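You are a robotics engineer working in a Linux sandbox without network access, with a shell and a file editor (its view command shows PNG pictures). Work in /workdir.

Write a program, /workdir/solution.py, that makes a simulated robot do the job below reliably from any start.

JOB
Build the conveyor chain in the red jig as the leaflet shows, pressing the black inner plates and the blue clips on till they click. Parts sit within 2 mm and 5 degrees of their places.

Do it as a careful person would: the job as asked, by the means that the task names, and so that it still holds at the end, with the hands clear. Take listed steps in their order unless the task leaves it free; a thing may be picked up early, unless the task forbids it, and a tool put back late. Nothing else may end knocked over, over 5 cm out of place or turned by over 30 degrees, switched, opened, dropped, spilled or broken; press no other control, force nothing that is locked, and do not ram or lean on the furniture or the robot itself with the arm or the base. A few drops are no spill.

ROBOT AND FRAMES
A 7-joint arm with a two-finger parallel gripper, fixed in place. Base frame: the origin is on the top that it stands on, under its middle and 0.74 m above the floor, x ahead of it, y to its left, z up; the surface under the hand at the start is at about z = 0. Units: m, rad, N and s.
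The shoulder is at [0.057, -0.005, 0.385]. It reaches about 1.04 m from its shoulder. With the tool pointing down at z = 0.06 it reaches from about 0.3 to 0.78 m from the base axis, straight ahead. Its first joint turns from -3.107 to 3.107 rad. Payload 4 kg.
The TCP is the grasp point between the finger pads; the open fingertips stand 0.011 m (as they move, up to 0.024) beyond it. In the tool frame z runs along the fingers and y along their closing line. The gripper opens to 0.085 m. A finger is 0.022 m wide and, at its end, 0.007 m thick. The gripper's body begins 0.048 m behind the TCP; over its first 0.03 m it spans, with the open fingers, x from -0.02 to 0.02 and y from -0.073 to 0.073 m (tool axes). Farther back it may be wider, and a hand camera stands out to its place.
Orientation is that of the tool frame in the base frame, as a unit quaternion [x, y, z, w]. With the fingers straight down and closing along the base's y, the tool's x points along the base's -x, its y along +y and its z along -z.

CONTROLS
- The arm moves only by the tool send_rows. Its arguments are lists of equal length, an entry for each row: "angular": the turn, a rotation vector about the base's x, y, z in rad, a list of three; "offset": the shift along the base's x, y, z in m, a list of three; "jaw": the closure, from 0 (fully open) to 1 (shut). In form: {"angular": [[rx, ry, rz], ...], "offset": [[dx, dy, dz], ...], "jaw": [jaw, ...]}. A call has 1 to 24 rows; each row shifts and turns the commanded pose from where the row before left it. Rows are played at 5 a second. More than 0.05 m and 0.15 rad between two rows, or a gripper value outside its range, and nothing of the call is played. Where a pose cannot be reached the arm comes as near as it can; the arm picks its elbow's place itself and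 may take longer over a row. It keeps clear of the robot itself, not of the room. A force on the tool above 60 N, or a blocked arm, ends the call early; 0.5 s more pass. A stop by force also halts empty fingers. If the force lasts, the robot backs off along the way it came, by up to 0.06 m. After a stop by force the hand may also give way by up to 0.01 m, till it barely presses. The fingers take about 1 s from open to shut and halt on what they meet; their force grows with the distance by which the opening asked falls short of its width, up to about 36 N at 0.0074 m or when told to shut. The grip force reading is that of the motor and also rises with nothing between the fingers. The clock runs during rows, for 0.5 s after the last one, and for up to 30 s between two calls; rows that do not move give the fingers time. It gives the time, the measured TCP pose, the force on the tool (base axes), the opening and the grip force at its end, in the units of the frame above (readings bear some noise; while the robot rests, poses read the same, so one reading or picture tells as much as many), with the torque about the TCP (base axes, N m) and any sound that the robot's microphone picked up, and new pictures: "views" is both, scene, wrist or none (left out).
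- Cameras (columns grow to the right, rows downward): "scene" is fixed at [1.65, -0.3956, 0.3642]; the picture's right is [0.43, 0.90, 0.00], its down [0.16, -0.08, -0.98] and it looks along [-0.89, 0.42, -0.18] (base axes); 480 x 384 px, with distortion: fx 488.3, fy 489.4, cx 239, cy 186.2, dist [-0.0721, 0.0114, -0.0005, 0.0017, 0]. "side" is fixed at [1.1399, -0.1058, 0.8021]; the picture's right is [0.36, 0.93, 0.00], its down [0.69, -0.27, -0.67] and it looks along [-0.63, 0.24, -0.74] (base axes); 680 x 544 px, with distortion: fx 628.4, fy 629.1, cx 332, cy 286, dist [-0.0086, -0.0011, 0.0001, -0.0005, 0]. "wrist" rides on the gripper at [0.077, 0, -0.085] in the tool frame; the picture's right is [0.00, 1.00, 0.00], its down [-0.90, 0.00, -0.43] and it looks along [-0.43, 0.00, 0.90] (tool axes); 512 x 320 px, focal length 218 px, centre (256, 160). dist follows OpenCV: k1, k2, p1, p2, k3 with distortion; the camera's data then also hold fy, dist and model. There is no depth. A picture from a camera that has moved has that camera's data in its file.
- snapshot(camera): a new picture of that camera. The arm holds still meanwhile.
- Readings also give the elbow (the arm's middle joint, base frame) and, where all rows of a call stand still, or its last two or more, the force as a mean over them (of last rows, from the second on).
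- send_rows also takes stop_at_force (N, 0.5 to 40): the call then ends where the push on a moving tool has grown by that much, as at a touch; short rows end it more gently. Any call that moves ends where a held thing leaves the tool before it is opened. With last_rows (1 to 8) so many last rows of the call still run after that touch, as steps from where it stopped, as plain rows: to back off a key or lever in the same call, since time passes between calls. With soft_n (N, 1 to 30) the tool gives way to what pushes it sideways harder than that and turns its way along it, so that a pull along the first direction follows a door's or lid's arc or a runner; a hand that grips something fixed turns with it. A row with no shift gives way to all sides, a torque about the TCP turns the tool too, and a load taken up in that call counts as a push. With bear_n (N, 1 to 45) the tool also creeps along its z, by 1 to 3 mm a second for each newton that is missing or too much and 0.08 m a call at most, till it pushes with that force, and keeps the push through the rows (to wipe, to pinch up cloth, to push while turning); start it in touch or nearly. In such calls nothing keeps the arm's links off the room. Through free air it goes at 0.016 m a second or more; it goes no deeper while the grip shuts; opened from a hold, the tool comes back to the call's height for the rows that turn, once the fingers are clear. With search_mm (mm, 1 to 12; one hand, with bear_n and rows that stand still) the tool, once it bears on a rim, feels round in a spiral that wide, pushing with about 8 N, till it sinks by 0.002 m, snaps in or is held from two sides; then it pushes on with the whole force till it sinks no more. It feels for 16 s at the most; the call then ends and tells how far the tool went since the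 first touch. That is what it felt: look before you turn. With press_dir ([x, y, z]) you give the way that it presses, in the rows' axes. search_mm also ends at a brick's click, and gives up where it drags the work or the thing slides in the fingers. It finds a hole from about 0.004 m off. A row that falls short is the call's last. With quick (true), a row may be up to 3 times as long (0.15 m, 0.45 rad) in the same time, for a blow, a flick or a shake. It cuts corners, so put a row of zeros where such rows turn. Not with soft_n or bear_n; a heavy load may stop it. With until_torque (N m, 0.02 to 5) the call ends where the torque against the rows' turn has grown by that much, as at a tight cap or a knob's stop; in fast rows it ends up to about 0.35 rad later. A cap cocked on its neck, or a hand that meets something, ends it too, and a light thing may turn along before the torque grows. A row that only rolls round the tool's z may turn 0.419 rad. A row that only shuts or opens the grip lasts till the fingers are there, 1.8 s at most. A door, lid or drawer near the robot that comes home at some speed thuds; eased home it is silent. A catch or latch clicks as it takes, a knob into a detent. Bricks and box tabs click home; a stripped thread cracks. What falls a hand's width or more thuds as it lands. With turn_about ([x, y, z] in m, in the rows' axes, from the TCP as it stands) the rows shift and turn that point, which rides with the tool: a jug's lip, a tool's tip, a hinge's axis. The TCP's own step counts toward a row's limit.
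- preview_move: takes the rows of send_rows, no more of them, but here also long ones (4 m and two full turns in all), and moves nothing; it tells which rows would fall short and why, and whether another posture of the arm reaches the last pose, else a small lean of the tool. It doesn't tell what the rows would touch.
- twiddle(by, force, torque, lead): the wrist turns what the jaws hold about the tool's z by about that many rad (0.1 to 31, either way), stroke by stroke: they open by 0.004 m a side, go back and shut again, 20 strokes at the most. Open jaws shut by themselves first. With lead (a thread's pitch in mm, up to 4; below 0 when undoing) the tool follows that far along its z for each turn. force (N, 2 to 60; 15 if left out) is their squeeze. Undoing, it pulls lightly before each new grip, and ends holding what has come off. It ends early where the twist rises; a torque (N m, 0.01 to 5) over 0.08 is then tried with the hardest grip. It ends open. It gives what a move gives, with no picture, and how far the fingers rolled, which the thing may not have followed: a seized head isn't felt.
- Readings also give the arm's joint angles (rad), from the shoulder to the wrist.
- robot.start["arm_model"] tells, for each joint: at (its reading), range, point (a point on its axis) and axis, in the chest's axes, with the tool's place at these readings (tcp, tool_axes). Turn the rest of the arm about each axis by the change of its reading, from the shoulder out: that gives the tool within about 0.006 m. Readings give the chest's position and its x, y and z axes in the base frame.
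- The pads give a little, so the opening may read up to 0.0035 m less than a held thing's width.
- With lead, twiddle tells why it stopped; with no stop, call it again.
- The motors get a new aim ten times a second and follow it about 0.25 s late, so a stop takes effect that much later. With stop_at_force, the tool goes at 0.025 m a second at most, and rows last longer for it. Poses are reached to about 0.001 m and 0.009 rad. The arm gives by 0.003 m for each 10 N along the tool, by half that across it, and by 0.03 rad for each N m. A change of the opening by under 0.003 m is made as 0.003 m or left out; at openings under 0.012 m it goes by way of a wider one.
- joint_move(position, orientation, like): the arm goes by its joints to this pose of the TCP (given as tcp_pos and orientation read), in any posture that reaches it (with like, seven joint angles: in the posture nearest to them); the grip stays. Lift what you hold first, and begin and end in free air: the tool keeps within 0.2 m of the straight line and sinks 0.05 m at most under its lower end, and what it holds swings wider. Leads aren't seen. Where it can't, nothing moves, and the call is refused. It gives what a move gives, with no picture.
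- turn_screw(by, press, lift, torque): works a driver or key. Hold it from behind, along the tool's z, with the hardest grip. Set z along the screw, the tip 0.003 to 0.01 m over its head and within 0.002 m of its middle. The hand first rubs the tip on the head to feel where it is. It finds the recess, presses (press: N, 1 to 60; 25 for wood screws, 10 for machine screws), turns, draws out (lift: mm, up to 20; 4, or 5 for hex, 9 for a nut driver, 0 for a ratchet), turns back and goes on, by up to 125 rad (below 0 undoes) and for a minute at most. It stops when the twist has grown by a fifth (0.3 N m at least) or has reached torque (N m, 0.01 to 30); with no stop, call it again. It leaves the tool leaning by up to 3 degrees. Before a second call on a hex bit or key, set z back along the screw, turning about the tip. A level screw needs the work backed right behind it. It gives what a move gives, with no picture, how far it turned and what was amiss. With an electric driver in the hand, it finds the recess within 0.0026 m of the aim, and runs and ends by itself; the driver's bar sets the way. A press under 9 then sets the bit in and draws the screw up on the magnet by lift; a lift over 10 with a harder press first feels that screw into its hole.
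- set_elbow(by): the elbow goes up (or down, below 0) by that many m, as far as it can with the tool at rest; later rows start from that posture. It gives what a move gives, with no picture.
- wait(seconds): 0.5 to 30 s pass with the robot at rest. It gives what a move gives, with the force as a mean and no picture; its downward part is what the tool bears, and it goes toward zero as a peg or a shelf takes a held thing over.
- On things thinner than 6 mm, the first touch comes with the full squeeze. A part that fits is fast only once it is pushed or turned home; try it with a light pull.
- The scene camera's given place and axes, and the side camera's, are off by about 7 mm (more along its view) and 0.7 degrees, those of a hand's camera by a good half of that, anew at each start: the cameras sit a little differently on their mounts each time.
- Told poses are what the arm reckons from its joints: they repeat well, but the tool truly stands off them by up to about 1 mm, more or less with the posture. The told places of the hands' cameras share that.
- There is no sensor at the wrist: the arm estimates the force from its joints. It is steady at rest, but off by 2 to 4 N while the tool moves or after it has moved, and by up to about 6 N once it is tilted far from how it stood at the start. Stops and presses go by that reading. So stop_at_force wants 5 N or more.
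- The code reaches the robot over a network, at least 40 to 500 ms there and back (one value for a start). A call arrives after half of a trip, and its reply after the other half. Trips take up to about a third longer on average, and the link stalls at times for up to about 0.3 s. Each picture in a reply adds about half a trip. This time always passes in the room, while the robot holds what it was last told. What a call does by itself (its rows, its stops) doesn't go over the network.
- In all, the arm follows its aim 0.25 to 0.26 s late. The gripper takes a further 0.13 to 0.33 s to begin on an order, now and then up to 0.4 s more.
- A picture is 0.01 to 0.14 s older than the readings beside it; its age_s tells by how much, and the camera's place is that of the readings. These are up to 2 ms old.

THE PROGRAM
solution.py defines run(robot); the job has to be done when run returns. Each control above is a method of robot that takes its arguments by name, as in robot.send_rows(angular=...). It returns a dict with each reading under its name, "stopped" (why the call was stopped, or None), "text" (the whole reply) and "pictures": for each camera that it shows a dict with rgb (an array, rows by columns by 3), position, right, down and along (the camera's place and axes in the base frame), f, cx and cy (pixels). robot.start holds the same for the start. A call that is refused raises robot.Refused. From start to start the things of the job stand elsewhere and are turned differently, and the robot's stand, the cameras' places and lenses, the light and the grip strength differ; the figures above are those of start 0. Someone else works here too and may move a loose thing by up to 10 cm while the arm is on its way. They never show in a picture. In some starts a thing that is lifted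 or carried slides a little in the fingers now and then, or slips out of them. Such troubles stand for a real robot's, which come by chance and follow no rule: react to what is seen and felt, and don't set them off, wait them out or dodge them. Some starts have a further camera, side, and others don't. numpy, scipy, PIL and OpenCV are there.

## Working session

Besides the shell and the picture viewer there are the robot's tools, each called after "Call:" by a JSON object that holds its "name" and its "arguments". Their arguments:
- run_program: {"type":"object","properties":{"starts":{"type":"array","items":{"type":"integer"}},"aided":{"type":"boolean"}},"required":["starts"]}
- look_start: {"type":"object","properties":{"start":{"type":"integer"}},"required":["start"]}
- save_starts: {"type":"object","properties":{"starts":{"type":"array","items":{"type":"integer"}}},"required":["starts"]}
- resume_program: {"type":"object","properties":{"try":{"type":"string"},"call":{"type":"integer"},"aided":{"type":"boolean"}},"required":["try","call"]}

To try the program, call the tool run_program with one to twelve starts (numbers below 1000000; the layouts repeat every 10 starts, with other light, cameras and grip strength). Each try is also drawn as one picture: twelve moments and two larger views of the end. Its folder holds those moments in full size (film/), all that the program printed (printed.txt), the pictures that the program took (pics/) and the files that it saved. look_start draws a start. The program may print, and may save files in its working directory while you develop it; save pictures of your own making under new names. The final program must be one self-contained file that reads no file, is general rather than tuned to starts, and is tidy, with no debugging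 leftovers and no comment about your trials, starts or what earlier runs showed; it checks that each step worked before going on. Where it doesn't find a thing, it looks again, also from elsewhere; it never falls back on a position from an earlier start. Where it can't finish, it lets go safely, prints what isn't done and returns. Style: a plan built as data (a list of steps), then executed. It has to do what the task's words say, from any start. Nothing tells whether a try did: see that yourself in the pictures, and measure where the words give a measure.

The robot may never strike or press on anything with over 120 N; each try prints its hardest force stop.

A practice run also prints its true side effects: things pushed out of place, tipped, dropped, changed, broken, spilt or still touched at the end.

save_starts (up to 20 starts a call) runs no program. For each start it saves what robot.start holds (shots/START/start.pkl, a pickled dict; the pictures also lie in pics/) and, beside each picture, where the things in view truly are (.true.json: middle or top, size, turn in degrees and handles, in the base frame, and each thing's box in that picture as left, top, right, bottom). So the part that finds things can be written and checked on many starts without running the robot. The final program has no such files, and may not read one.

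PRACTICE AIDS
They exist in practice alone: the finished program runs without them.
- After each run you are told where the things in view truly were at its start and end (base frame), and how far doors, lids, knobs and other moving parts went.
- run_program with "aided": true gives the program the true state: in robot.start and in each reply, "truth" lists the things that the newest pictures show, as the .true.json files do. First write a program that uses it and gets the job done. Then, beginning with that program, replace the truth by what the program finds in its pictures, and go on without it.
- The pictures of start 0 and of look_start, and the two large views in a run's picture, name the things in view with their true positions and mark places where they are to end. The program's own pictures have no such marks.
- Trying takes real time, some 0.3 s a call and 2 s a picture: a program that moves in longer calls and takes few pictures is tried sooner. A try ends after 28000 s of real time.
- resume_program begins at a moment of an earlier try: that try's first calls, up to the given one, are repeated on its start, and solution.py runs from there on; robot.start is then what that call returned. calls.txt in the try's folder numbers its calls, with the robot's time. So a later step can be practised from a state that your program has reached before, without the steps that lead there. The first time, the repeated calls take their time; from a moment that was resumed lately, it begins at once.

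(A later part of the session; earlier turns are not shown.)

```bash
cd /workdir && ls && wc -l src/* && cat build.sh && cat src/a_geometry* src/b_arm*
```

```text
__pycache__
build.sh
core.py
dev.py
devlog.py
dims.py
dims2.py
geo.py
mont.py
pics
runs
shots
solution.py
src
start0
tail_dev.py
tail_drop.py
tail_exp.py
tail_juggle.py
tail_resume.py
tail_survey.py
tmp
xlib.py
  125 src/a_geometry.py
  229 src/b_arm.py
  232 src/c_vision.py
  394 src/d_things.py
  254 src/e_bench.py
  466 src/f_builder.py
 1700 total
#!/bin/sh
# dev: build core.py from src/*.py, and solution.py = core + optional tail
cd /workdir; cat src/[a-z]_*.py > core.py; cat core.py $1 > solution.py
"""Builds the conveyor chain in the red jig.

The wrist camera surveys the bench and is calibrated on the empty jig. The plan is a list of
steps, one for each part and each press. A part is found, gripped, measured in the fingers
against the jig, let down by touch and checked in a picture; a press has to be heard to snap.

Poses are 4 x 4 matrices in the base frame; lengths are in m, angles in rad, forces in N.
"""
from collections import namedtuple
from contextlib import suppress
from dataclasses import dataclass
from itertools import product

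import cv2
import numpy as np
from scipy.spatial.transform import Rotation

inv = np.linalg.inv


class Failure(Exception):
    """An action did not have the effect that it should have."""


# ---------------------------------------------------------------------------- frames

def shift(x=0.0, y=0.0, z=0.0):
    x, y, z = np.broadcast_arrays(x, y, z)
    pose = np.tile(np.eye(4), x.shape + (1, 1))
    pose[..., :3, 3] = np.stack([x, y, z], -1)
    return pose


def turn(axis, angle):
    i, j = {"x": (1, 2), "y": (2, 0), "z": (0, 1)}[axis]
    pose = np.tile(np.eye(4), np.shape(angle) + (1, 1))
    pose[..., i, i] = pose[..., j, j] = np.cos(angle)
    pose[..., j, i] = np.sin(angle)
    pose[..., i, j] = -np.sin(angle)
    return pose


def flat(x, y, yaw, z=0.0):
    """The pose of something that lies level."""
    return shift(x, y, z) @ turn("z", yaw)


def hand(yaw, pitch):
    """Fingers down, the camera on the side that yaw points to; pitch swings the fingers that way."""
    return turn("z", yaw) @ turn("x", np.pi) @ turn("y", pitch)


def nudge(step):
    """The pose made of three shifts and a rotation vector."""
    pose = shift(*step[:3])
    pose[:3, :3] = Rotation.from_rotvec(step[3:6]).as_matrix()
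    return pose


def offset(pose):
    """The inverse of nudge."""
    return np.r_[pose[:3, 3], Rotation.from_matrix(pose[:3, :3]).as_rotvec()]


def carry(pose, points):
    """Points given in the frame of a pose (or of each of many), in the frame around it."""
    return points @ np.swapaxes(pose[..., :3, :3], -1, -2) + pose[..., None, :3, 3]


def place_of(pose):
    return pose[..., :3, 3]


def yaw_of(pose):
    return np.arctan2(-pose[..., 0, 1], pose[..., 1, 1])


def apart(a, b):
    """The level distance between two poses."""
    return np.linalg.norm(a[..., :2, 3] - b[..., :2, 3], axis=-1)


def wrap(angle, period=2 * np.pi):
    return (angle + period / 2) % period - period / 2


def ramp(value, zero, one):
    return np.clip((value - zero) / (one - zero), 0.0, 1.0)


def grid(*axes):
    """All combinations of the values on the axes, as one flat array for each axis."""
    return [a.ravel() for a in np.meshgrid(*axes, indexing="ij")]


class Box:
    """An obstacle, given by its extent along the axes of a pose."""

    def __init__(self, x, y, z, pose=np.eye(4)):
        low, high = np.array([x, y, z], float).T
        self.half = (high - low) / 2
        middle = pose @ shift(*(high + low) / 2)
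        self.into = inv(middle)
        self.top = middle[2, 3] + np.abs(middle[2, :3]) @ self.half

    def distance(self, points):
        beyond = np.abs(points @ self.into[:3, :3].T + self.into[:3, 3]) - self.half
        return np.linalg.norm(np.maximum(beyond, 0), axis=-1)

    def hides(self, eye, points):
        """Whether the lines from the eye to the points run through the box."""
        start = self.into[:3, :3] @ eye + self.into[:3, 3]
        along = (points - eye) @ self.into[:3, :3].T + 1e-12
        a, b = (-self.half - start) / along, (self.half - start) / along
        return np.maximum(np.minimum(a, b).max(-1), 0) < np.minimum(np.maximum(a, b).min(-1), 1)


def distance(points, boxes):
    """How far each point lies from the nearest box."""
    return np.min([box.distance(points) for box in boxes], axis=0)


TABLE = Box((-2, 2), (-2, 2), (-1, 0))


# ---------------------------------------------------------------------------- the robot

SHOULDER = np.array([0.06, 0.0, 0.385])
UPPER_ARM, FOREARM, WRIST_TO_TCP = 0.4208, 0.3143, 0.3095
JOINT_LOW = np.array([-3.05, -2.19, -3.05, 0.04, -3.05, -2.04, -3.05])
JOINT_HIGH = np.array([1.8, 2.19, 3.05, 2.53, 3.05, 2.04, 3.05])    # the post bounds the first
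OPEN = 0.0852
GIVE = 0.0005                                               # how far the arm yields for each newton
LENS = np.array([0.077, 0.0, -0.0855])                      # the camera in the tool frame
GAZE = np.array([-0.3, 0.0, 0.954])                         # its line of sight past the fingers
STAND = [
    Box((-0.085, 0.123), (-0.133, 0.213), (0.07, 0.10)),    # the shelf that bears the arm
    Box((-0.10, 0.10), (-0.10, 0.10), (0.0, 0.07)),         # its foot
    Box((0.01, 0.11), (-0.05, 0.05), (0.10, 0.44)),         # the arm's first link
    Box((-0.09, -0.015), (0.135, 0.205), (0.10, 1.2)),      # the post on the shelf
]


def fingertip(gap):
    """How far the fingertips stand beyond the TCP at an opening."""
    return np.sqrt(0.05715 ** 2 - (gap / 2 - 0.0057) ** 2) - 0.033


def hand_balls(gap):
    """The fingers and the rest of the hand, each as balls (x, y, z, radius) in the tool frame."""
    tip, half = fingertip(gap), gap / 2
    fingers, body = [], []
    for side, edge in product((-1, 1), (-1, 0, 1)):
        fingers += [(edge * (0.011 - r), side * (half + r), tip - back, r)
                    for back, r in ((0.004, 0.004), (0.012, 0.006), (0.021, 0.0075), (0.033, 0.009))]
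    for side in (-1, 1):
        body += [(0, side * (half + 0.012), tip - 0.054, 0.019),
                 (0, side * (0.044 + 0.094 * gap), -0.07, 0.022), (0, side * 0.02, -0.07, 0.022),
                 (0.078, side * 0.014, -0.095, 0.022), (0.06, side * 0.022, -0.15, 0.028),
                 (-0.036, side * 0.012, -0.09, 0.024), (-0.036, side * 0.012, -0.115, 0.024)]
    body += [(0.045, 0, -0.10, 0.022)] + [(0, 0, -z, 0.048) for z in np.arange(0.12, 0.33, 0.04)]
    return np.array(fingers), np.array(body)


def clearance(poses, balls, boxes):
    """For each pose of the tool, the least distance between the balls and the boxes."""
    return (distance(carry(poses, balls[:, :3]), boxes) - balls[:, 3]).min(-1)


def strain(joints):
    """Grows as the joints come near their limits, and is endless beyond them."""
    room = np.minimum(joints - JOINT_LOW, JOINT_HIGH - joints)
    wanted = np.array([0.3, 0.3, 0.3, 0.35, 1.2, 0.4, 1.2])
    cost = (np.maximum(1 - room / wanted, 0) ** 2).sum(-1) * 4
    return np.where((room > 0.07).all(-1), cost, np.inf)


def postures(poses):
    """For each pose of the tool, the easiest joint angles and their cost (endless out of reach)."""
    swivel, flip = grid(np.linspace(-0.6, 0.6, 7), (1.0, -1.0))
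    poses = poses[..., None, :, :]
    reach = place_of(poses) - WRIST_TO_TCP * poses[..., :3, 2] - SHOULDER
    span = np.linalg.norm(reach, axis=-1, keepdims=True)
    out = reach / span
    up = np.array([0, 0, 1.0]) - out * out[..., 2:]
    up /= np.linalg.norm(up, axis=-1, keepdims=True)
    ahead = np.clip((span ** 2 + UPPER_ARM ** 2 - FOREARM ** 2) / (2 * span), -UPPER_ARM, UPPER_ARM)
    aside = np.cos(swivel)[:, None] * up + np.sin(swivel)[:, None] * np.cross(up, out)
    elbow = ahead * out + np.sqrt(UPPER_ARM ** 2 - ahead ** 2) * aside
    q1 = np.arctan2(elbow[..., 1], elbow[..., 0])
    q2 = np.arccos(np.clip(elbow[..., 2] / UPPER_ARM, -1, 1))
    frame = turn("z", q1) @ turn("y", q2)
    forearm = np.einsum("...ji,...j->...i", frame[..., :3, :3], reach - elbow)
    q3 = -np.arctan2(forearm[..., 1], forearm[..., 0])
    q4 = np.arctan2(np.hypot(forearm[..., 0], forearm[..., 1]), forearm[..., 2])
    frame = frame @ turn("z", -q3) @ turn("y", q4)
    wrist = np.swapaxes(frame, -1, -2) @ poses @ turn("z", np.pi)
    q5 = -np.arctan2(flip * wrist[..., 1, 2], flip * wrist[..., 0, 2])
    q6 = flip * np.arccos(np.clip(wrist[..., 2, 2], -1, 1))
    q7 = -np.arctan2(flip * wrist[..., 2, 1], -flip * wrist[..., 2, 0])
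    joints = np.stack([q1, q2, q3, q4, q5, q6, q7], -1)
    cost = strain(joints) + swivel ** 2 + 0.1 * q5 ** 2 + 0.05 * q7 ** 2
    best = cost.argmin(-1)[..., None]
    return np.take_along_axis(joints, best[..., None], -2)[..., 0, :], cost.min(-1)


def tool_at(joints):
    """The pose of the tool at some joint angles."""
    q = np.moveaxis(joints, -1, 0)
    elbow = shift(*SHOULDER) @ turn("z", q[0]) @ turn("y", q[1]) @ shift(z=UPPER_ARM)
    wrist = elbow @ turn("z", -q[2]) @ turn("y", q[3]) @ shift(z=FOREARM)
    return wrist @ turn("z", -q[4]) @ turn("y", q[5]) @ turn("z", np.pi - q[6]) @ shift(z=WRIST_TO_TCP)


def bearing(poses):
    """The direction in which poses lie from the shoulder."""
    return np.arctan2(poses[..., 1, 3] - SHOULDER[1], poses[..., 0, 3] - SHOULDER[0])


def heading(poses):
    """The yaw of the hand, within half a turn of its bearing so that the wrist never winds up."""
    return bearing(poses) + wrap(yaw_of(poses @ turn("x", np.pi)) - bearing(poses))


def line(start, end, step=0.03):
    """Poses along a straight move, a row apart."""
    first, last = heading(start), heading(end)
    if abs(wrap(last - first)) < 0.3:
        last = first + wrap(last - first)
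    leans = turn("z", -first) @ start, turn("z", -last) @ end
    tilt = Rotation.from_matrix(leans[1][:3, :3] @ leans[0][:3, :3].T).as_rotvec()
    way = place_of(end) - place_of(start)
    count = max(1, np.linalg.norm(way) / step, np.hypot(last - first, np.linalg.norm(tilt)) / 0.12)
    share = np.linspace(0, 1, int(np.ceil(count)) + 1)[1:]
    poses = turn("z", first + share * (last - first))
    poses[:, :3, :3] @= Rotation.from_rotvec(share[:, None] * tilt).as_matrix() @ leans[0][:3, :3]
    poses[:, :3, 3] = place_of(start) + share[:, None] * way
    return poses


def lines(corners):
    return np.concatenate([line(a, b) for a, b in zip(corners, corners[1:])])


class Arm:
    """Sends poses to the robot as rows, and keeps track of the pose that it has been told."""

    def __init__(self, robot):
        self.robot = robot
        self.reply = robot.start
        self.aim = self.pose
        self.opening = OPEN
        self.snaps = 0

    @property
    def pose(self):
        pose = shift(*self.reply["tcp_pos"])
        pose[:3, :3] = Rotation.from_quat(self.reply["orientation"]).as_matrix()
        return pose

    @property
    def gap(self):
        return self.reply["finger_gap"]

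    @property
    def push(self):
        """How hard the tool bears down."""
        return self.reply["ft_force"][2]

    @property
    def joints(self):
        return np.array(self.reply["joint angles"])

    def rows(self, poses):
        before = np.concatenate([self.aim[None], poses[:-1]])
        turns = Rotation.from_matrix(poses[:, :3, :3] @ np.swapaxes(before[:, :3, :3], 1, 2))
        return dict(angular=turns.as_rotvec().round(6).tolist(),
                    offset=(place_of(poses) - place_of(before)).round(6).tolist(),
                    jaw=[float(ramp(self.opening, OPEN, 0.0002))] * len(poses))

    def send(self, poses, **options):
        try:
            self.reply = self.robot.send_rows(**self.rows(poses), **options)
        except self.robot.Refused as refusal:
            raise Failure(f"a move was refused: {refusal}") from refusal
        self.aim = self.pose if self.reply["stopped"] else poses[-1]
        self.snaps += "snap" in str(self.reply.get("heard"))

    def follow(self, poses, rest=1):
        """Moves through free air. Anything that ends the move early is a failure."""
        poses = np.concatenate([poses] + [poses[-1:]] * rest)
        for first in range(0, len(poses), 24):
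            self.send(poses[first:first + 24])
            miss = offset(inv(self.aim) @ self.pose)
            if self.reply["stopped"] or np.abs(miss[:3]).max() > 0.008 or np.abs(miss[3:]).max() > 0.05:
                self.aim = self.pose
                raise Failure(self.reply["stopped"] or "the arm fell short of its aim")
        scatter = np.array([0.0005] * 3 + [0.003] * 3)      # what goes beyond this is drift of the aim
        self.aim = self.aim @ nudge(miss - np.clip(miss / 2, -scatter, scatter))

    def move(self, pose, rest=1):
        self.follow(line(self.aim, pose), rest)

    def picture(self):
        """Comes to rest, and gives a picture of the wrist camera that goes with the readings."""
        self.send(self.aim[None], views="wrist")
        return self.reply["pictures"]["wrist"]

    def feel(self, pose, force):
        """Moves straight toward a pose until the tool touches something. Tells whether it did."""
        start, way = self.aim, place_of(pose) - place_of(self.aim)
        length = np.linalg.norm(way)
        self.send(line(start, pose, max(0.003, length / 23)), stop_at_force=force)
        if self.reply["stopped"]:
            self.aim = shift(*way * (way @ (place_of(self.pose) - place_of(start))) / length ** 2) @ start
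        return bool(self.reply["stopped"])

    def bear(self, poses, force, **options):
        """Follows some poses while bearing down with a force."""
        self.send(poses, bear_n=force, press_dir=[0, 0, -1], **options)
        if not self.reply["stopped"]:
            self.aim = shift(z=-force * GIVE) @ self.pose

    def set_fingers(self, opening):
        self.opening = min(opening, OPEN)
        self.send(np.array([self.aim] * 3))

    def swing(self, pose, joints=None):
        """Goes to a pose by the joints: to the given ones, or else to the easiest. Tells whether it could."""
        try:
            self.reply = self.robot.joint_move(
                position=place_of(pose).tolist(),
                orientation=Rotation.from_matrix(pose[:3, :3]).as_quat().tolist(),
                like=(postures(pose)[0] if joints is None else joints).tolist())
        except self.robot.Refused:
            return False
        self.aim = self.pose if self.reply["stopped"] else pose
        return not self.reply["stopped"]

    def ease(self, tolerance):
        """Brings a drifted elbow back to its easiest place, in steps so small that the tool stays put."""
        now, easiest = self.joints, postures(self.aim)[0]
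        if abs(easiest[2] - now[2]) > tolerance and easiest[5] * now[5] > 0.02:
            for joints in np.linspace(now, easiest, int(np.abs(easiest - now).max() / 0.3) + 2)[1:]:
                self.swing(self.aim, joints)

    def travel(self, path):
        """Follows a long path. Near the post, the elbow is kept from drifting toward it."""
        near_post = postures(path)[0][:, 0].max() > 1.2
        for piece in np.array_split(path, len(path) // 6 + 1 if near_post else 1):
            self.ease(0.2 if near_post else 0.6)
            self.follow(piece, rest=2)
```

```bash
cd /workdir && cat src/f_builder*
```

```text
# ---------------------------------------------------------------------------- the work

Grasp = namedtuple("Grasp", "cost part grip opening hold direct")     # hold: the tool's pose in the part's frame
PITCHES = np.arange(-1.6, 1.65, 0.1)
TOUCH = 8.0


def holds_of(grip):
    """The poses of the tool in a part's frame that make a grip, by yaw and by pitch."""
    yaws = np.arange(0, 2 * np.pi, np.pi / 12) if grip.closing is ANY_WAY else grip.closing + np.array([0, np.pi])
    pad = 0.008
    centre = grip.frame @ shift(z=grip.tips + pad * np.cos(PITCHES) + 0.011 * np.abs(np.sin(PITCHES)))
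    return centre @ hand(yaws[:, None], PITCHES) @ shift(z=pad - fingertip(grip.width))


def hover(tool):
    """The pose from which the tool comes down along its own axis."""
    return tool @ shift(z=0.058 / np.minimum(tool[..., 2, 2], -0.5))


def stood_up(kind, in_hand):
    """For a part's pose in the tool frame: its pose with the hand pitched so that the part is as
    upright as may be, and the tilt that is left."""
    up = in_hand[..., :3, 2]
    least = -0.7 if kind in LOOSE_KINDS else -0.9       # any more, and the camera meets the table
    pitch = np.clip(np.arctan2(up[..., 0], -up[..., 2]), least, 0.9) * (np.abs(up[..., 1]) < 0.7)
    stance = hand(0.0, pitch) @ in_hand
    return stance, np.arccos(np.clip(stance[..., 2, 2], -1, 1))


def is_seated(part, seated):
    miss = part.centre - seated.centre
    askew = part.kind is not ROLLER and abs(wrap(yaw_of(part.pose) - yaw_of(seated.pose), np.pi)) > 0.06
    return part.level and not askew and np.hypot(*miss[:2]) < 0.0025 and abs(miss[2]) < 0.003


class Builder(Bench):
    """The actions that make up the steps of the plan."""

    def __init__(self, robot):
        super().__init__(robot)
        self.grip = None
        self.astray = None      # the place near which the part in work was lost
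        self.misses = []        # poses of the tool that failed to get it

    def note(self, tag, **values):
        pass

    # ------------------------------------------------------------------------ taking a part

    def seats(self, kind, along):
        """The poses, all alike, that a part may have in its place in the jig."""
        yaws = np.arange(0, 2 * np.pi, np.pi / 12 if kind is ROLLER else np.pi)
        return self.jig @ flat(along, 0, yaws, kind.seat)

    def work_cost(self, tools, gap):
        """What it costs to work at these poses of the tool, over the jig."""
        body = hand_balls(gap)[1]
        room = clearance(tools, body, STAND + self.walls)
        free = (room > 0.012) & (clearance(tools, body, self.solids()) > 0.003)
        return postures(tools)[1] + np.where(free, 3 * ramp(room, 0.08, 0.012), np.inf)

    def grip_cost(self, part, grip, opening, tools):
        """Poses of the tool that make a grip on a part, raised clear of what is below; and their costs."""
        fingers, body = hand_balls(opening)
        fingers = np.r_[fingers, hand_balls(grip.width)[0][::4]]
        frame = part.pose @ grip.frame
        solids = [box for box in self.solids(but=part) if box.distance(part.centre) < 0.35]
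        solids += [post for post in part.boxes[1:] if post.distance(place_of(frame)) > 0.03]
        near = [box for box in solids if box.distance(part.centre) < 0.15]
        for _ in range(2):
            tools = shift(z=np.maximum(-clearance(tools, fingers, near + [TABLE]), 0)) @ tools
        above = hover(tools)
        track = np.stack([tools, (2 * tools + above) / 3, (tools + 2 * above) / 3, above, shift(z=0.012) @ tools])
        beside = [box for box in near if box.top > part.balls[:, 2].min()] + STAND
        room = np.minimum(clearance(track, fingers, beside), clearance(track, body, solids + [TABLE]) - 0.006).min(0)
        x, z = grid(np.linspace(-grip.span, grip.span, 7), np.linspace(0, grip.top, 9))
        face = carry(inv(tools) @ frame, np.c_[x, 0 * x, z])
        bite = np.where(np.abs(face[..., 0]) < 0.0095, fingertip(grip.width) - face[..., 2], -1.0).max(-1)
        cost = grip.cost + postures(tools)[1] + postures(above)[1] / 2 + 3 * np.arccos(-0.999 * tools[:, 2, 2]) ** 2
        cost += 5 * ramp(room, 0.012, 0.002) + 20 * ramp(room, 0.002, 0.0) + 8 * ramp(bite, 0.004, 0.0015)
        cost += 30 * (bite < 0.003) * (np.abs(tools[:, :3, 0] @ frame[:3, 2]) < 0.15)   # blunt tips ride over it
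        cost += 0.1 * np.abs(heading(tools) - heading(self.arm.aim))
        for miss in self.misses:
            cost += 15 * (np.abs(tools[:, :3, 1] @ miss[:3, 1]) * (tools[:, :3, 2] @ miss[:3, 2]) > 0.96)
        return tools, np.where((room > -0.0005) & (bite > 0.0015), cost, np.inf)

    def plan_grasp(self, part, along):
        """The best way to take a part: if possible so that it can go straight into the jig, and
        else so that it can be stood upright."""
        grasps = [Grasp(np.inf, part, None, OPEN, None, False)]
        for grip, (slack, risk) in product(part.kind.grips, ((0.018, 0.0), (0.008, 5.0))):
            holds, opening = holds_of(grip), min(grip.width + slack, OPEN)
            yaws, pitches = np.nonzero((part.pose @ holds)[..., 2, 2] < -0.55)
            if not len(yaws):
                continue
            tools, cost = self.grip_cost(part, grip, opening, part.pose @ holds[yaws, pitches])
            seating = self.work_cost(self.seats(part.kind, along)[:, None] @ holds[0], grip.width).min(0)
            seating = (seating + 4 * ramp(PITCHES, -0.35, -0.65))[pitches]
            direct = np.isfinite(seating) & (np.abs(PITCHES[pitches] - 0.05) < 0.7)
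            direct &= part.level and grip.frame is UPRIGHT
            tilt = stood_up(part.kind, inv(tools) @ part.pose)[1]
            detour = 8 + 10 * ramp(tilt, 0.2, 0.8) if part.kind in LOOSE_KINDS else 25 + 30 * ramp(tilt, 0.2, 2.0)
            cost += np.where(direct, seating, detour)
            best = cost.argmin()
            grasps.append(Grasp(cost[best] + risk, part, grip, opening, inv(part.pose) @ tools[best], direct[best]))
        return min(grasps, key=lambda grasp: grasp.cost)

    def look_again(self, part):
        """The part as it shows from above its place; None if it is not there."""
        view, kind = self.look(), part.kind
        self.parts.remove(part)
        near = [new for new in self.take_stock(view, kind) if apart(new.pose, part.pose) < 0.02]
        new, score = appraise(view, kind, part.pose, (0.002, 0.002, 0.001, 0, 0, 0.06))
        if not near and score > 0.4:
            near.append(new)
            self.parts.append(new)
        for new in near:
            twist = yaw_of(new.pose) - yaw_of(part.pose)
            left = 0.0 if kind is ROLLER else wrap(twist, np.pi)
            if new.kind is kind and apart(new.pose, part.pose) < 0.006 and abs(left) < 0.2:
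                new.pose = new.pose @ turn("z", left - twist)
                return new
        return None

    def plan_drag(self, part):
        """Poses of the shut fingers on a part; for each the best shift into the open, and its cost."""
        beside = [box for box in self.solids() if box.top > part.balls[:, 2].min()]
        lengths = np.arange(0.0, 0.097, 0.004)
        ways = shift(*np.multiply.outer(circle(1.0, count=36)[:, :2].T, lengths))
        points = carry(ways @ part.pose, part.kind.skin[0][1][:, :3])
        fingers = carry(ways, part.centre + at_height(circle(0.011, count=8), part.kind.high / 2 + 0.009))
        met = (distance(np.concatenate([points, fingers], -2), beside) < 0.002).sum(-1)
        middles, on_board = points.mean(-2), self.on_board(points).mean(-1)
        around = np.where(on_board > 0.8, distance(middles, beside), distance(middles, beside + [self.board_box(0.1)]))
        cost = 15 * ramp(around, 0.045, 0.02) + 5 * (0 < on_board) * (on_board < 0.8) + 40 * lengths
        cost += 8 * np.cumsum(np.diff(met, prepend=met[:, :1]) > 0, axis=1) + 20 * self.jig_box().distance(middles)
        cost, ways = cost[:, 4::4].reshape(-1, 1), ways[:, 4::4].reshape(-1, 1, 4, 4)
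        yaws, pitches = grid(np.arange(0, 2 * np.pi, np.pi / 6), np.linspace(-0.6, 0.6, 5))
        tools = shift(*part.centre) @ hand(yaws, pitches) @ shift(z=-fingertip(0.0))
        cost = cost + self.work_cost(tools, 0.0) + self.work_cost(ways @ tools, 0.0) + 20 * pitches ** 2
        cost += 10 * ramp(clearance(shift(z=0.004) @ tools, hand_balls(0.0)[0], beside), 0.006, -0.002)
        return tools, place_of(ways[cost.argmin(0), 0]), cost.min(0)

    def drag(self, part):
        """Bears lightly on a part that the fingers can't get round, and draws it into the open."""
        arm = self.arm
        self.parts.remove(part)
        tools, ways, cost = self.plan_drag(part)
        best = self.go(shift(z=CARRY_HEIGHT) @ tools, cost)
        self.astray, self.misses = part.centre + ways[best], []
        arm.set_fingers(0.0)
        force = TOUCH if part.kind in LOOSE_KINDS else 3.0      # with more, the loose board comes along
        if arm.feel(shift(z=-0.004) @ tools[best], TOUCH):
            for _ in range(2):
                half_way = line(arm.aim, shift(*ways[best] * 0.6) @ arm.aim, 0.003)
                arm.bear(np.concatenate([[arm.aim] * 4, half_way]), force)
        self.withdraw()

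    def approach(self, kind, along):
        """Brings the open fingers over a part (the fallen one, if there is one); gives the grasp."""
        seat, last_place = self.jig @ shift(along), None
        for _ in range(6):
            self.unwind()
            self.search(kind, last_place)
            choice = [self.fallen] if self.fallen in self.stock(kind) else self.stock(kind)
            grasp = min((self.plan_grasp(part, along) for part in choice),
                        key=lambda grasp: grasp.cost + 8 * apart(grasp.part.pose, seat))
            part, last_place = grasp.part, grasp.part.centre
            leans = kind in BOARD_KINDS and abs(part.pose[2, 2]) < LEVEL and part.centre[2] < RAIL_TOP
            if (leans or len(self.misses) > 1 or np.isinf(grasp.cost)) and not self.on_rail(part):
                self.drag(part)
                raise Failure(f"the {kind.name} had to be drawn into the open first")
            if np.isinf(grasp.cost):
                self.parts.remove(part)
                self.astray = part.centre
                raise Failure(f"the {kind.name} lies where the fingers cannot take it")
            self.arm.opening = grasp.opening
            self.misses.append(part.pose @ grasp.hold)      # counts as such until it has held
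            self.go_to(hover(self.misses[-1]))
            if part is self.fallen or not part.level:
                return grasp
            part = self.look_again(part)
            others = [box for other in self.parts if other is not part for box in other.boxes] + STAND
            if part and clearance(part.pose @ grasp.hold, hand_balls(self.arm.gap)[0], others) > -0.001:
                return grasp._replace(part=part)
            self.misses.pop()
        raise Failure(f"the {kind.name} is not where it was seen")

    def pick(self, kind, along):
        """Takes a part and lifts it. Tells whether it is held so that it can go into the jig."""
        arm = self.arm
        _, part, self.grip, _, hold, direct = self.approach(kind, along)
        tool = part.pose @ hold
        self.parts.remove(part)
        self.astray = part.centre
        arm.move(tool @ shift(z=-0.045), rest=2)
        lies_flat = kind in BOARD_KINDS and part.centre[2] < BOARD_TOP + 0.003      # go on to the ground
        if arm.feel(shift(z=-0.006 * lies_flat) @ tool, TOUCH) and arm.pose[2, 3] > tool[2, 3] + 0.003:
            raise Failure(f"the fingers met something over the {kind.name}")
        in_hand = inv(arm.pose) @ part.pose
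        if lies_flat:                                           # the fingers grow longer as they close
            back = shift(z=min(fingertip(arm.gap) + 0.001 - fingertip(self.grip.width), 0.0))
            arm.aim, in_hand = arm.aim @ back, inv(back) @ in_hand
        arm.set_fingers(self.grip.width - 0.009)
        if abs(arm.gap + 0.0002 - self.grip.width) > 0.0013:
            raise Failure(f"the fingers did not close on the {kind.name}")
        if self.on_rail(part):
            self.fixtures.append(part.rail)
        in_hand[1, 3] = inv(hold)[1, 3]
        self.held, self.astray, self.misses = Part(kind, in_hand), None, []
        self.lift(max(CARRY_HEIGHT + 0.002 - part.balls[:, 2].min(), 0.025))
        return direct

    def lift(self, height):
        """Rises a little, then on straight up or, near an obstacle, back along the tool's axis."""
        arm = self.arm
        clear = shift(z=0.012) @ arm.aim
        ends = np.array([shift(z=height) @ arm.aim, clear @ shift(z=(height - 0.012) / clear[2, 2])])
        room = clearance(ends, np.concatenate(hand_balls(arm.gap)), STAND + self.walls)
        end = ends[0 if room[0] > min(room[1], 0.012) else 1]
        arm.follow(np.concatenate([line(arm.aim, clear, 0.004), line(clear, end, 0.015)]))

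    def withdraw(self):
        """Rises until the fingers are above all that stands on the table."""
        self.lift(max(CARRY_HEIGHT + 0.025 - self.arm.aim[2, 3], 0.04))

    def slipped(self):
        return abs(self.arm.gap - self.grip.width) > 0.0025

    def check_grip(self):
        if self.slipped():
            raise Failure(f"the {self.held.kind.name} has slipped out of the fingers")

    # ------------------------------------------------------------------------ setting a part down

    def let_go(self):
        self.arm.set_fingers(self.arm.gap + 0.009)
        self.held = None
        self.withdraw()

    def put_aside(self):
        """Stands the held part on a free spot beside the jig, where it is easy to take again. If the
        hand can't turn it wholly upright, the part is left to tip the rest of the way."""
        arm, held = self.arm, self.held
        stance, tilt = stood_up(held.kind, held.pose)
        middle, lowest = Part(held.kind, stance).centre, carry(stance, held.kind.edges[:, :3])[:, 2].min()
        along, across, yaw = grid(np.arange(-0.2, 0.21, 0.04), (-0.14, -0.11, -0.085, 0.085, 0.11, 0.14),
                                  np.arange(0, 2 * np.pi, np.pi / 4))
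        places = self.jig @ flat(along, across, yaw) @ turn("z", -yaw_of(stance)) @ shift(*-middle[:2], -lowest) @ stance
        tools = places @ inv(held.pose)
        space = np.array([(x, 0, 0.01, 0.015 + 0.02 * tilt) for x in (-0.04, 0, 0.04)])
        room = np.minimum(clearance(tools, np.concatenate(hand_balls(arm.gap + 0.009)), self.solids()),
                          clearance(places, space, self.solids()))
        regrasp = postures(self.jig @ flat(along, across, yaw) @ hand(LENGTHWISE * np.array([[1], [-1]]), 0.0))[1].min(0)
        cost = postures(tools)[1] + regrasp + 4 * ramp(room, 0.04, 0.01) + 3 * apart(tools, arm.aim)
        index = self.go(shift(z=CARRY_HEIGHT) @ tools, np.where(room > 0.008, cost, np.inf))
        self.check_grip()
        arm.feel(shift(z=-0.008) @ tools[index], TOUCH)
        self.check_grip()
        part = settled(held.kind, places[index])
        self.astray = part.centre
        self.let_go()
        return part

    def sight_held(self, view):
        """Measures the part in the fingers, where it may also have slid or swung."""
        held, spread = self.held, (0.0015, 0.0015, 0.0006, 0.015, 0.015, 0.02)
        view.screen([], margin=0.002)
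        view.colours["white"] = view.colours["grey"]        # as it looks in the hand's shadow
        drop, along, swing, twist = grid(np.arange(0, 0.013, 0.003), (0, -0.005, 0.005), (0, -0.12, 0.12),
                                         (0, -0.075, 0.075) if self.grip.closing == LENGTHWISE else 0)
        poses = shift(z=-drop) @ view.tool @ shift(along) @ turn("y", swing) @ held.pose @ turn("z", twist)
        parts, scores = zip(*[appraise(view, held.kind, pose, spread) for pose in poses])
        chance = np.where(drop, 0.8, 1) * np.where(along, 0.75, 1) * np.where(swing, 0.85, 1) * np.where(twist, 0.85, 1)
        chance[1:] *= np.exp(-(apart(np.array([part.pose for part in parts]), poses)[1:] / 0.004) ** 2)
        best = np.argmax(scores * chance)
        self.note("inhand", view=view, prior=view.tool @ held.pose, pose=parts[best].pose, kind=held.kind.name, best=best, score=scores[best], first=scores[0])
        if scores[best] < 0.3:
            raise Failure(f"the {held.kind.name} cannot be made out in the fingers")
        held.pose = inv(view.tool) @ parts[best].pose
        return parts[best]

    def take_aim(self, along):
        """Holds the part beside its place and measures it and the jig in one picture. Gives its seat."""
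        held = self.held
        seats = self.seats(held.kind, along)
        x, y = grid((-0.04, 0.0, 0.04), (-0.065, 0.065))
        aside = carry(turn("z", yaw_of(self.jig)), np.c_[x, y, np.full(len(x), CARRY_HEIGHT - held.kind.seat)])
        tools = seats @ inv(held.pose)
        poses = shift(*aside.T) @ tools[:, None]
        eyes, centres = carry(poses, LENS[None])[..., 0, :], place_of(poses @ held.pose)
        behind = eyes + (centres - eyes) * eyes[..., 2:] / (eyes - centres)[..., 2:]
        clutter = distance(behind, self.solids())
        far_side = y * place_of(inv(self.jig) @ self.arm.aim)[1] < 0
        cost = self.work_cost(tools, self.arm.gap) + 0.3 * np.abs(heading(tools) - heading(self.arm.aim))
        cost = (cost[:, None] + self.work_cost(poses, self.arm.gap) + 2 * ramp(clutter, 0.04, 0.0)
                + 20 * tools[:, :3, 0] @ aside.T + 3 * far_side)
        index = self.go(poses.reshape(-1, 4, 4), cost.ravel()) // len(aside)
        view = self.look()
        self.check_grip()
        part = self.sight_held(view)
        view.screen(self.screens + [part.box, self.jig_box(half_width=0.0125)])
        jig, _ = fit_edges([view], JIG_EDGES, self.jig, (0.0005, 0.0005, 0.0005, 0, 0, 0.002), (1.5, 1, 1))
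        return jig @ inv(self.jig) @ seats[index]

    def insert(self, seat):
        """Lets the held part down onto its seat by touch."""
        arm, kind = self.arm, self.held.kind
        tool = seat @ inv(self.held.pose)

        def height():
            self.check_grip()
            return arm.pose[2, 3] - tool[2, 3]

        over = shift(z=CARRY_HEIGHT - kind.seat) @ tool
        arm.follow(np.concatenate([line(arm.aim, over, 0.02), line(over, shift(z=0.058 - kind.seat) @ tool)]), rest=2)
        for force in (TOUCH, 1.5 * TOUCH):
            if height() > 0.0015:
                arm.feel(shift(z=-0.004) @ tool, force)
                self.note("touch" if force == TOUCH else "touch2", miss=offset(inv(seat) @ arm.pose @ self.held.pose))
        if height() > kind.play:
            arm.bear(np.array([arm.aim] * 2), TOUCH, search_mm=3)
            self.note("search", miss=offset(inv(seat) @ arm.pose @ self.held.pose), text=arm.reply["text"].split("\n")[-1][:200])
        if height() > kind.play + 0.0005:
            raise Failure(f"the {kind.name} does not go down onto its seat")

    def in_place(self, view, seated):
        """Whether a picture shows a part on its seat."""
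        part, score = appraise(view, seated.kind, seated.pose, (0.001, 0.001, 0.001, 0, 0, 0.02))
        self.note("placed", view=view, d=offset(inv(seated.pose) @ part.pose), score=score, ok=score > 0.38 and is_seated(part, seated), pins=seated.kind is not PIN_LINK or pins_upright(view, seated.pose))
        return (score > 0.38 and is_seated(part, seated)
                and (seated.kind is not PIN_LINK or pins_upright(view, seated.pose)))

    # ------------------------------------------------------------------------ the steps

    def fetch(self, seated, along):
        """Gets a part into the fingers so that it fits the jig. One that went astray is looked for
        first; tells False if that is found on its seat after all."""
        kind = seated.kind
        for _ in range(5):
            if self.astray is not None:
                fallen, self.astray = self.track_down(kind, self.astray, rocked(seated.pose)), None
                if fallen and is_seated(fallen, seated):
                    return False
                self.parts += filter(None, [fallen])
            self.arm.snaps = 0
            if self.held is not None or self.pick(kind, along):
                return True
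            part = self.put_aside()
            if part.level:
                self.parts, self.astray = self.parts + [part], None
        raise Failure(f"the {kind.name} cannot be held so that it fits the jig")

    def fit(self, kind, along):
        """Puts a part in its place in the jig, unless that is done."""
        seated = Part(kind, self.seats(kind, along)[0])
        if any(part.kind is kind and is_seated(part, seated) for part in self.placed):
            return
        if self.fetch(seated, along):
            self.insert(self.take_aim(along))
            self.astray = seated.centre
            self.let_go()
            if not self.in_place(self.look(), seated):
                raise Failure(f"the {kind.name} is not seen in its place")
            self.astray = None
        self.placed.append(seated)

    def turn_over(self, part, along):
        """Lays a plate aside, takes it again with the hand leaning far, and tips it onto its other face."""
        for side in (UPRIGHT, upturned(part.kind.high)):
            self.fallen = Part(part.kind, part.pose @ side)
            self.parts.append(self.fallen)
            self.pick(part.kind, along)
            part = self.put_aside()

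    def press(self, kind, along):
        """Snaps a plate home. One that won't snap may have fallen and been put on the wrong way up."""
        self.fit(kind, along)
        if not self.snap(kind, along):
            self.turn_over(self.placed.pop(), along)
            raise Failure(f"the {kind.name} did not snap, and has been turned over")

    def snap(self, kind, along):
        """Presses on the middle of a plate with the shut fingers, ever harder. Tells whether it has snapped."""
        arm = self.arm
        self.unwind()
        yaws = np.arange(0, 2 * np.pi, np.pi / 4)
        tools = self.jig @ shift(along, 0, kind.seat + kind.high + fingertip(0.0)) @ hand(yaws, 0.0)
        cost = self.work_cost(tools, 0.0) + np.linalg.norm(tools[:, :3, 0] - arm.aim[:3, 0], axis=1)
        tool = tools[self.go(shift(z=CARRY_HEIGHT - kind.seat) @ tools, cost)]
        arm.set_fingers(0.0)
        arm.feel(shift(z=-0.005) @ tool, TOUCH)
        self.note("press touch", miss=offset(inv(tool) @ arm.pose))
        for _ in range(14):
            snapped = arm.snaps > 0
            arm.send(np.array([shift(z=-0.0035 if arm.push < 42 else -0.0015) @ arm.aim] * 2))
            if arm.reply.get("heard"): self.note("press", force=arm.reply["ft_force"], miss=offset(inv(tool) @ arm.pose)[:3], heard=arm.reply.get("heard"))
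            if snapped or arm.reply["stopped"] or arm.push > 50 or arm.pose[2, 3] < tool[2, 3] - 0.005:
                break
        self.withdraw()
        return arm.snaps > 0

    def recover(self, keep_hold):
        """Gets the hand back into free air after a failure, and notes where a part was lost."""
        arm = self.arm
        if self.held is not None and self.slipped():
            self.astray, self.held = place_of(arm.pose @ self.held.pose) * (1, 1, 0), None
        if self.held is None and arm.gap > max(arm.opening, 0.0) + 0.002:
            arm.set_fingers(arm.gap + 0.009)
        if arm.aim[2, 3] < CARRY_HEIGHT + 0.015:
            with suppress(Failure):
                self.withdraw()
        if self.jig is not None:
            self.unwind()
        if self.held is not None and not keep_hold:
            self.put_aside()
        if self.held is None:
            arm.opening = OPEN


# ---------------------------------------------------------------------------- the plan

Step = namedtuple("Step", "text action arguments")


def steps(kind, places, *actions):
    return [Step(f"{action.__name__} the {kind.name} at {place:+d} mm", action, (kind, place / 1000))
            for place in places for action in actions]


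PLAN = [
    Step("survey the bench", Builder.survey, ()),
    *steps(PIN_LINK, (-50, 50), Builder.fit),
    *steps(BUSH_LINK, (-100, 0, 100), Builder.fit),
    *steps(ROLLER, (-125, -75, -25, 25, 75, 125), Builder.fit),
    *steps(INNER_PLATE, (-100, 0, 100), Builder.fit, Builder.press),
    *steps(OUTER_PLATE, (-50, 50), Builder.fit),
    *steps(CLIP, (-50, 50), Builder.fit, Builder.press),
]
ATTEMPTS = 12


def carry_out(builder, step):
    """Does a step, if need be in several attempts. Tells whether it is done."""
    for attempt in range(1, ATTEMPTS + 1):
        try:
            step.action(builder, *step.arguments)
            return True
        except Failure as failure:
            print(f"{step.text}, attempt {attempt}: {failure}")
            with suppress(Failure):
                builder.recover(keep_hold=attempt % 2 == 1)
    return False


def run(robot):
    builder = Builder(robot)
    for number, step in enumerate(PLAN):
        if not carry_out(builder, step):
            print("Not done: " + "; ".join(step.text for step in PLAN[number:]))
            with suppress(Failure):
                builder.recover(keep_hold=False)
            break
    with suppress(Failure):
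        builder.go_to(raised(builder.arm.aim, 0.2))
```

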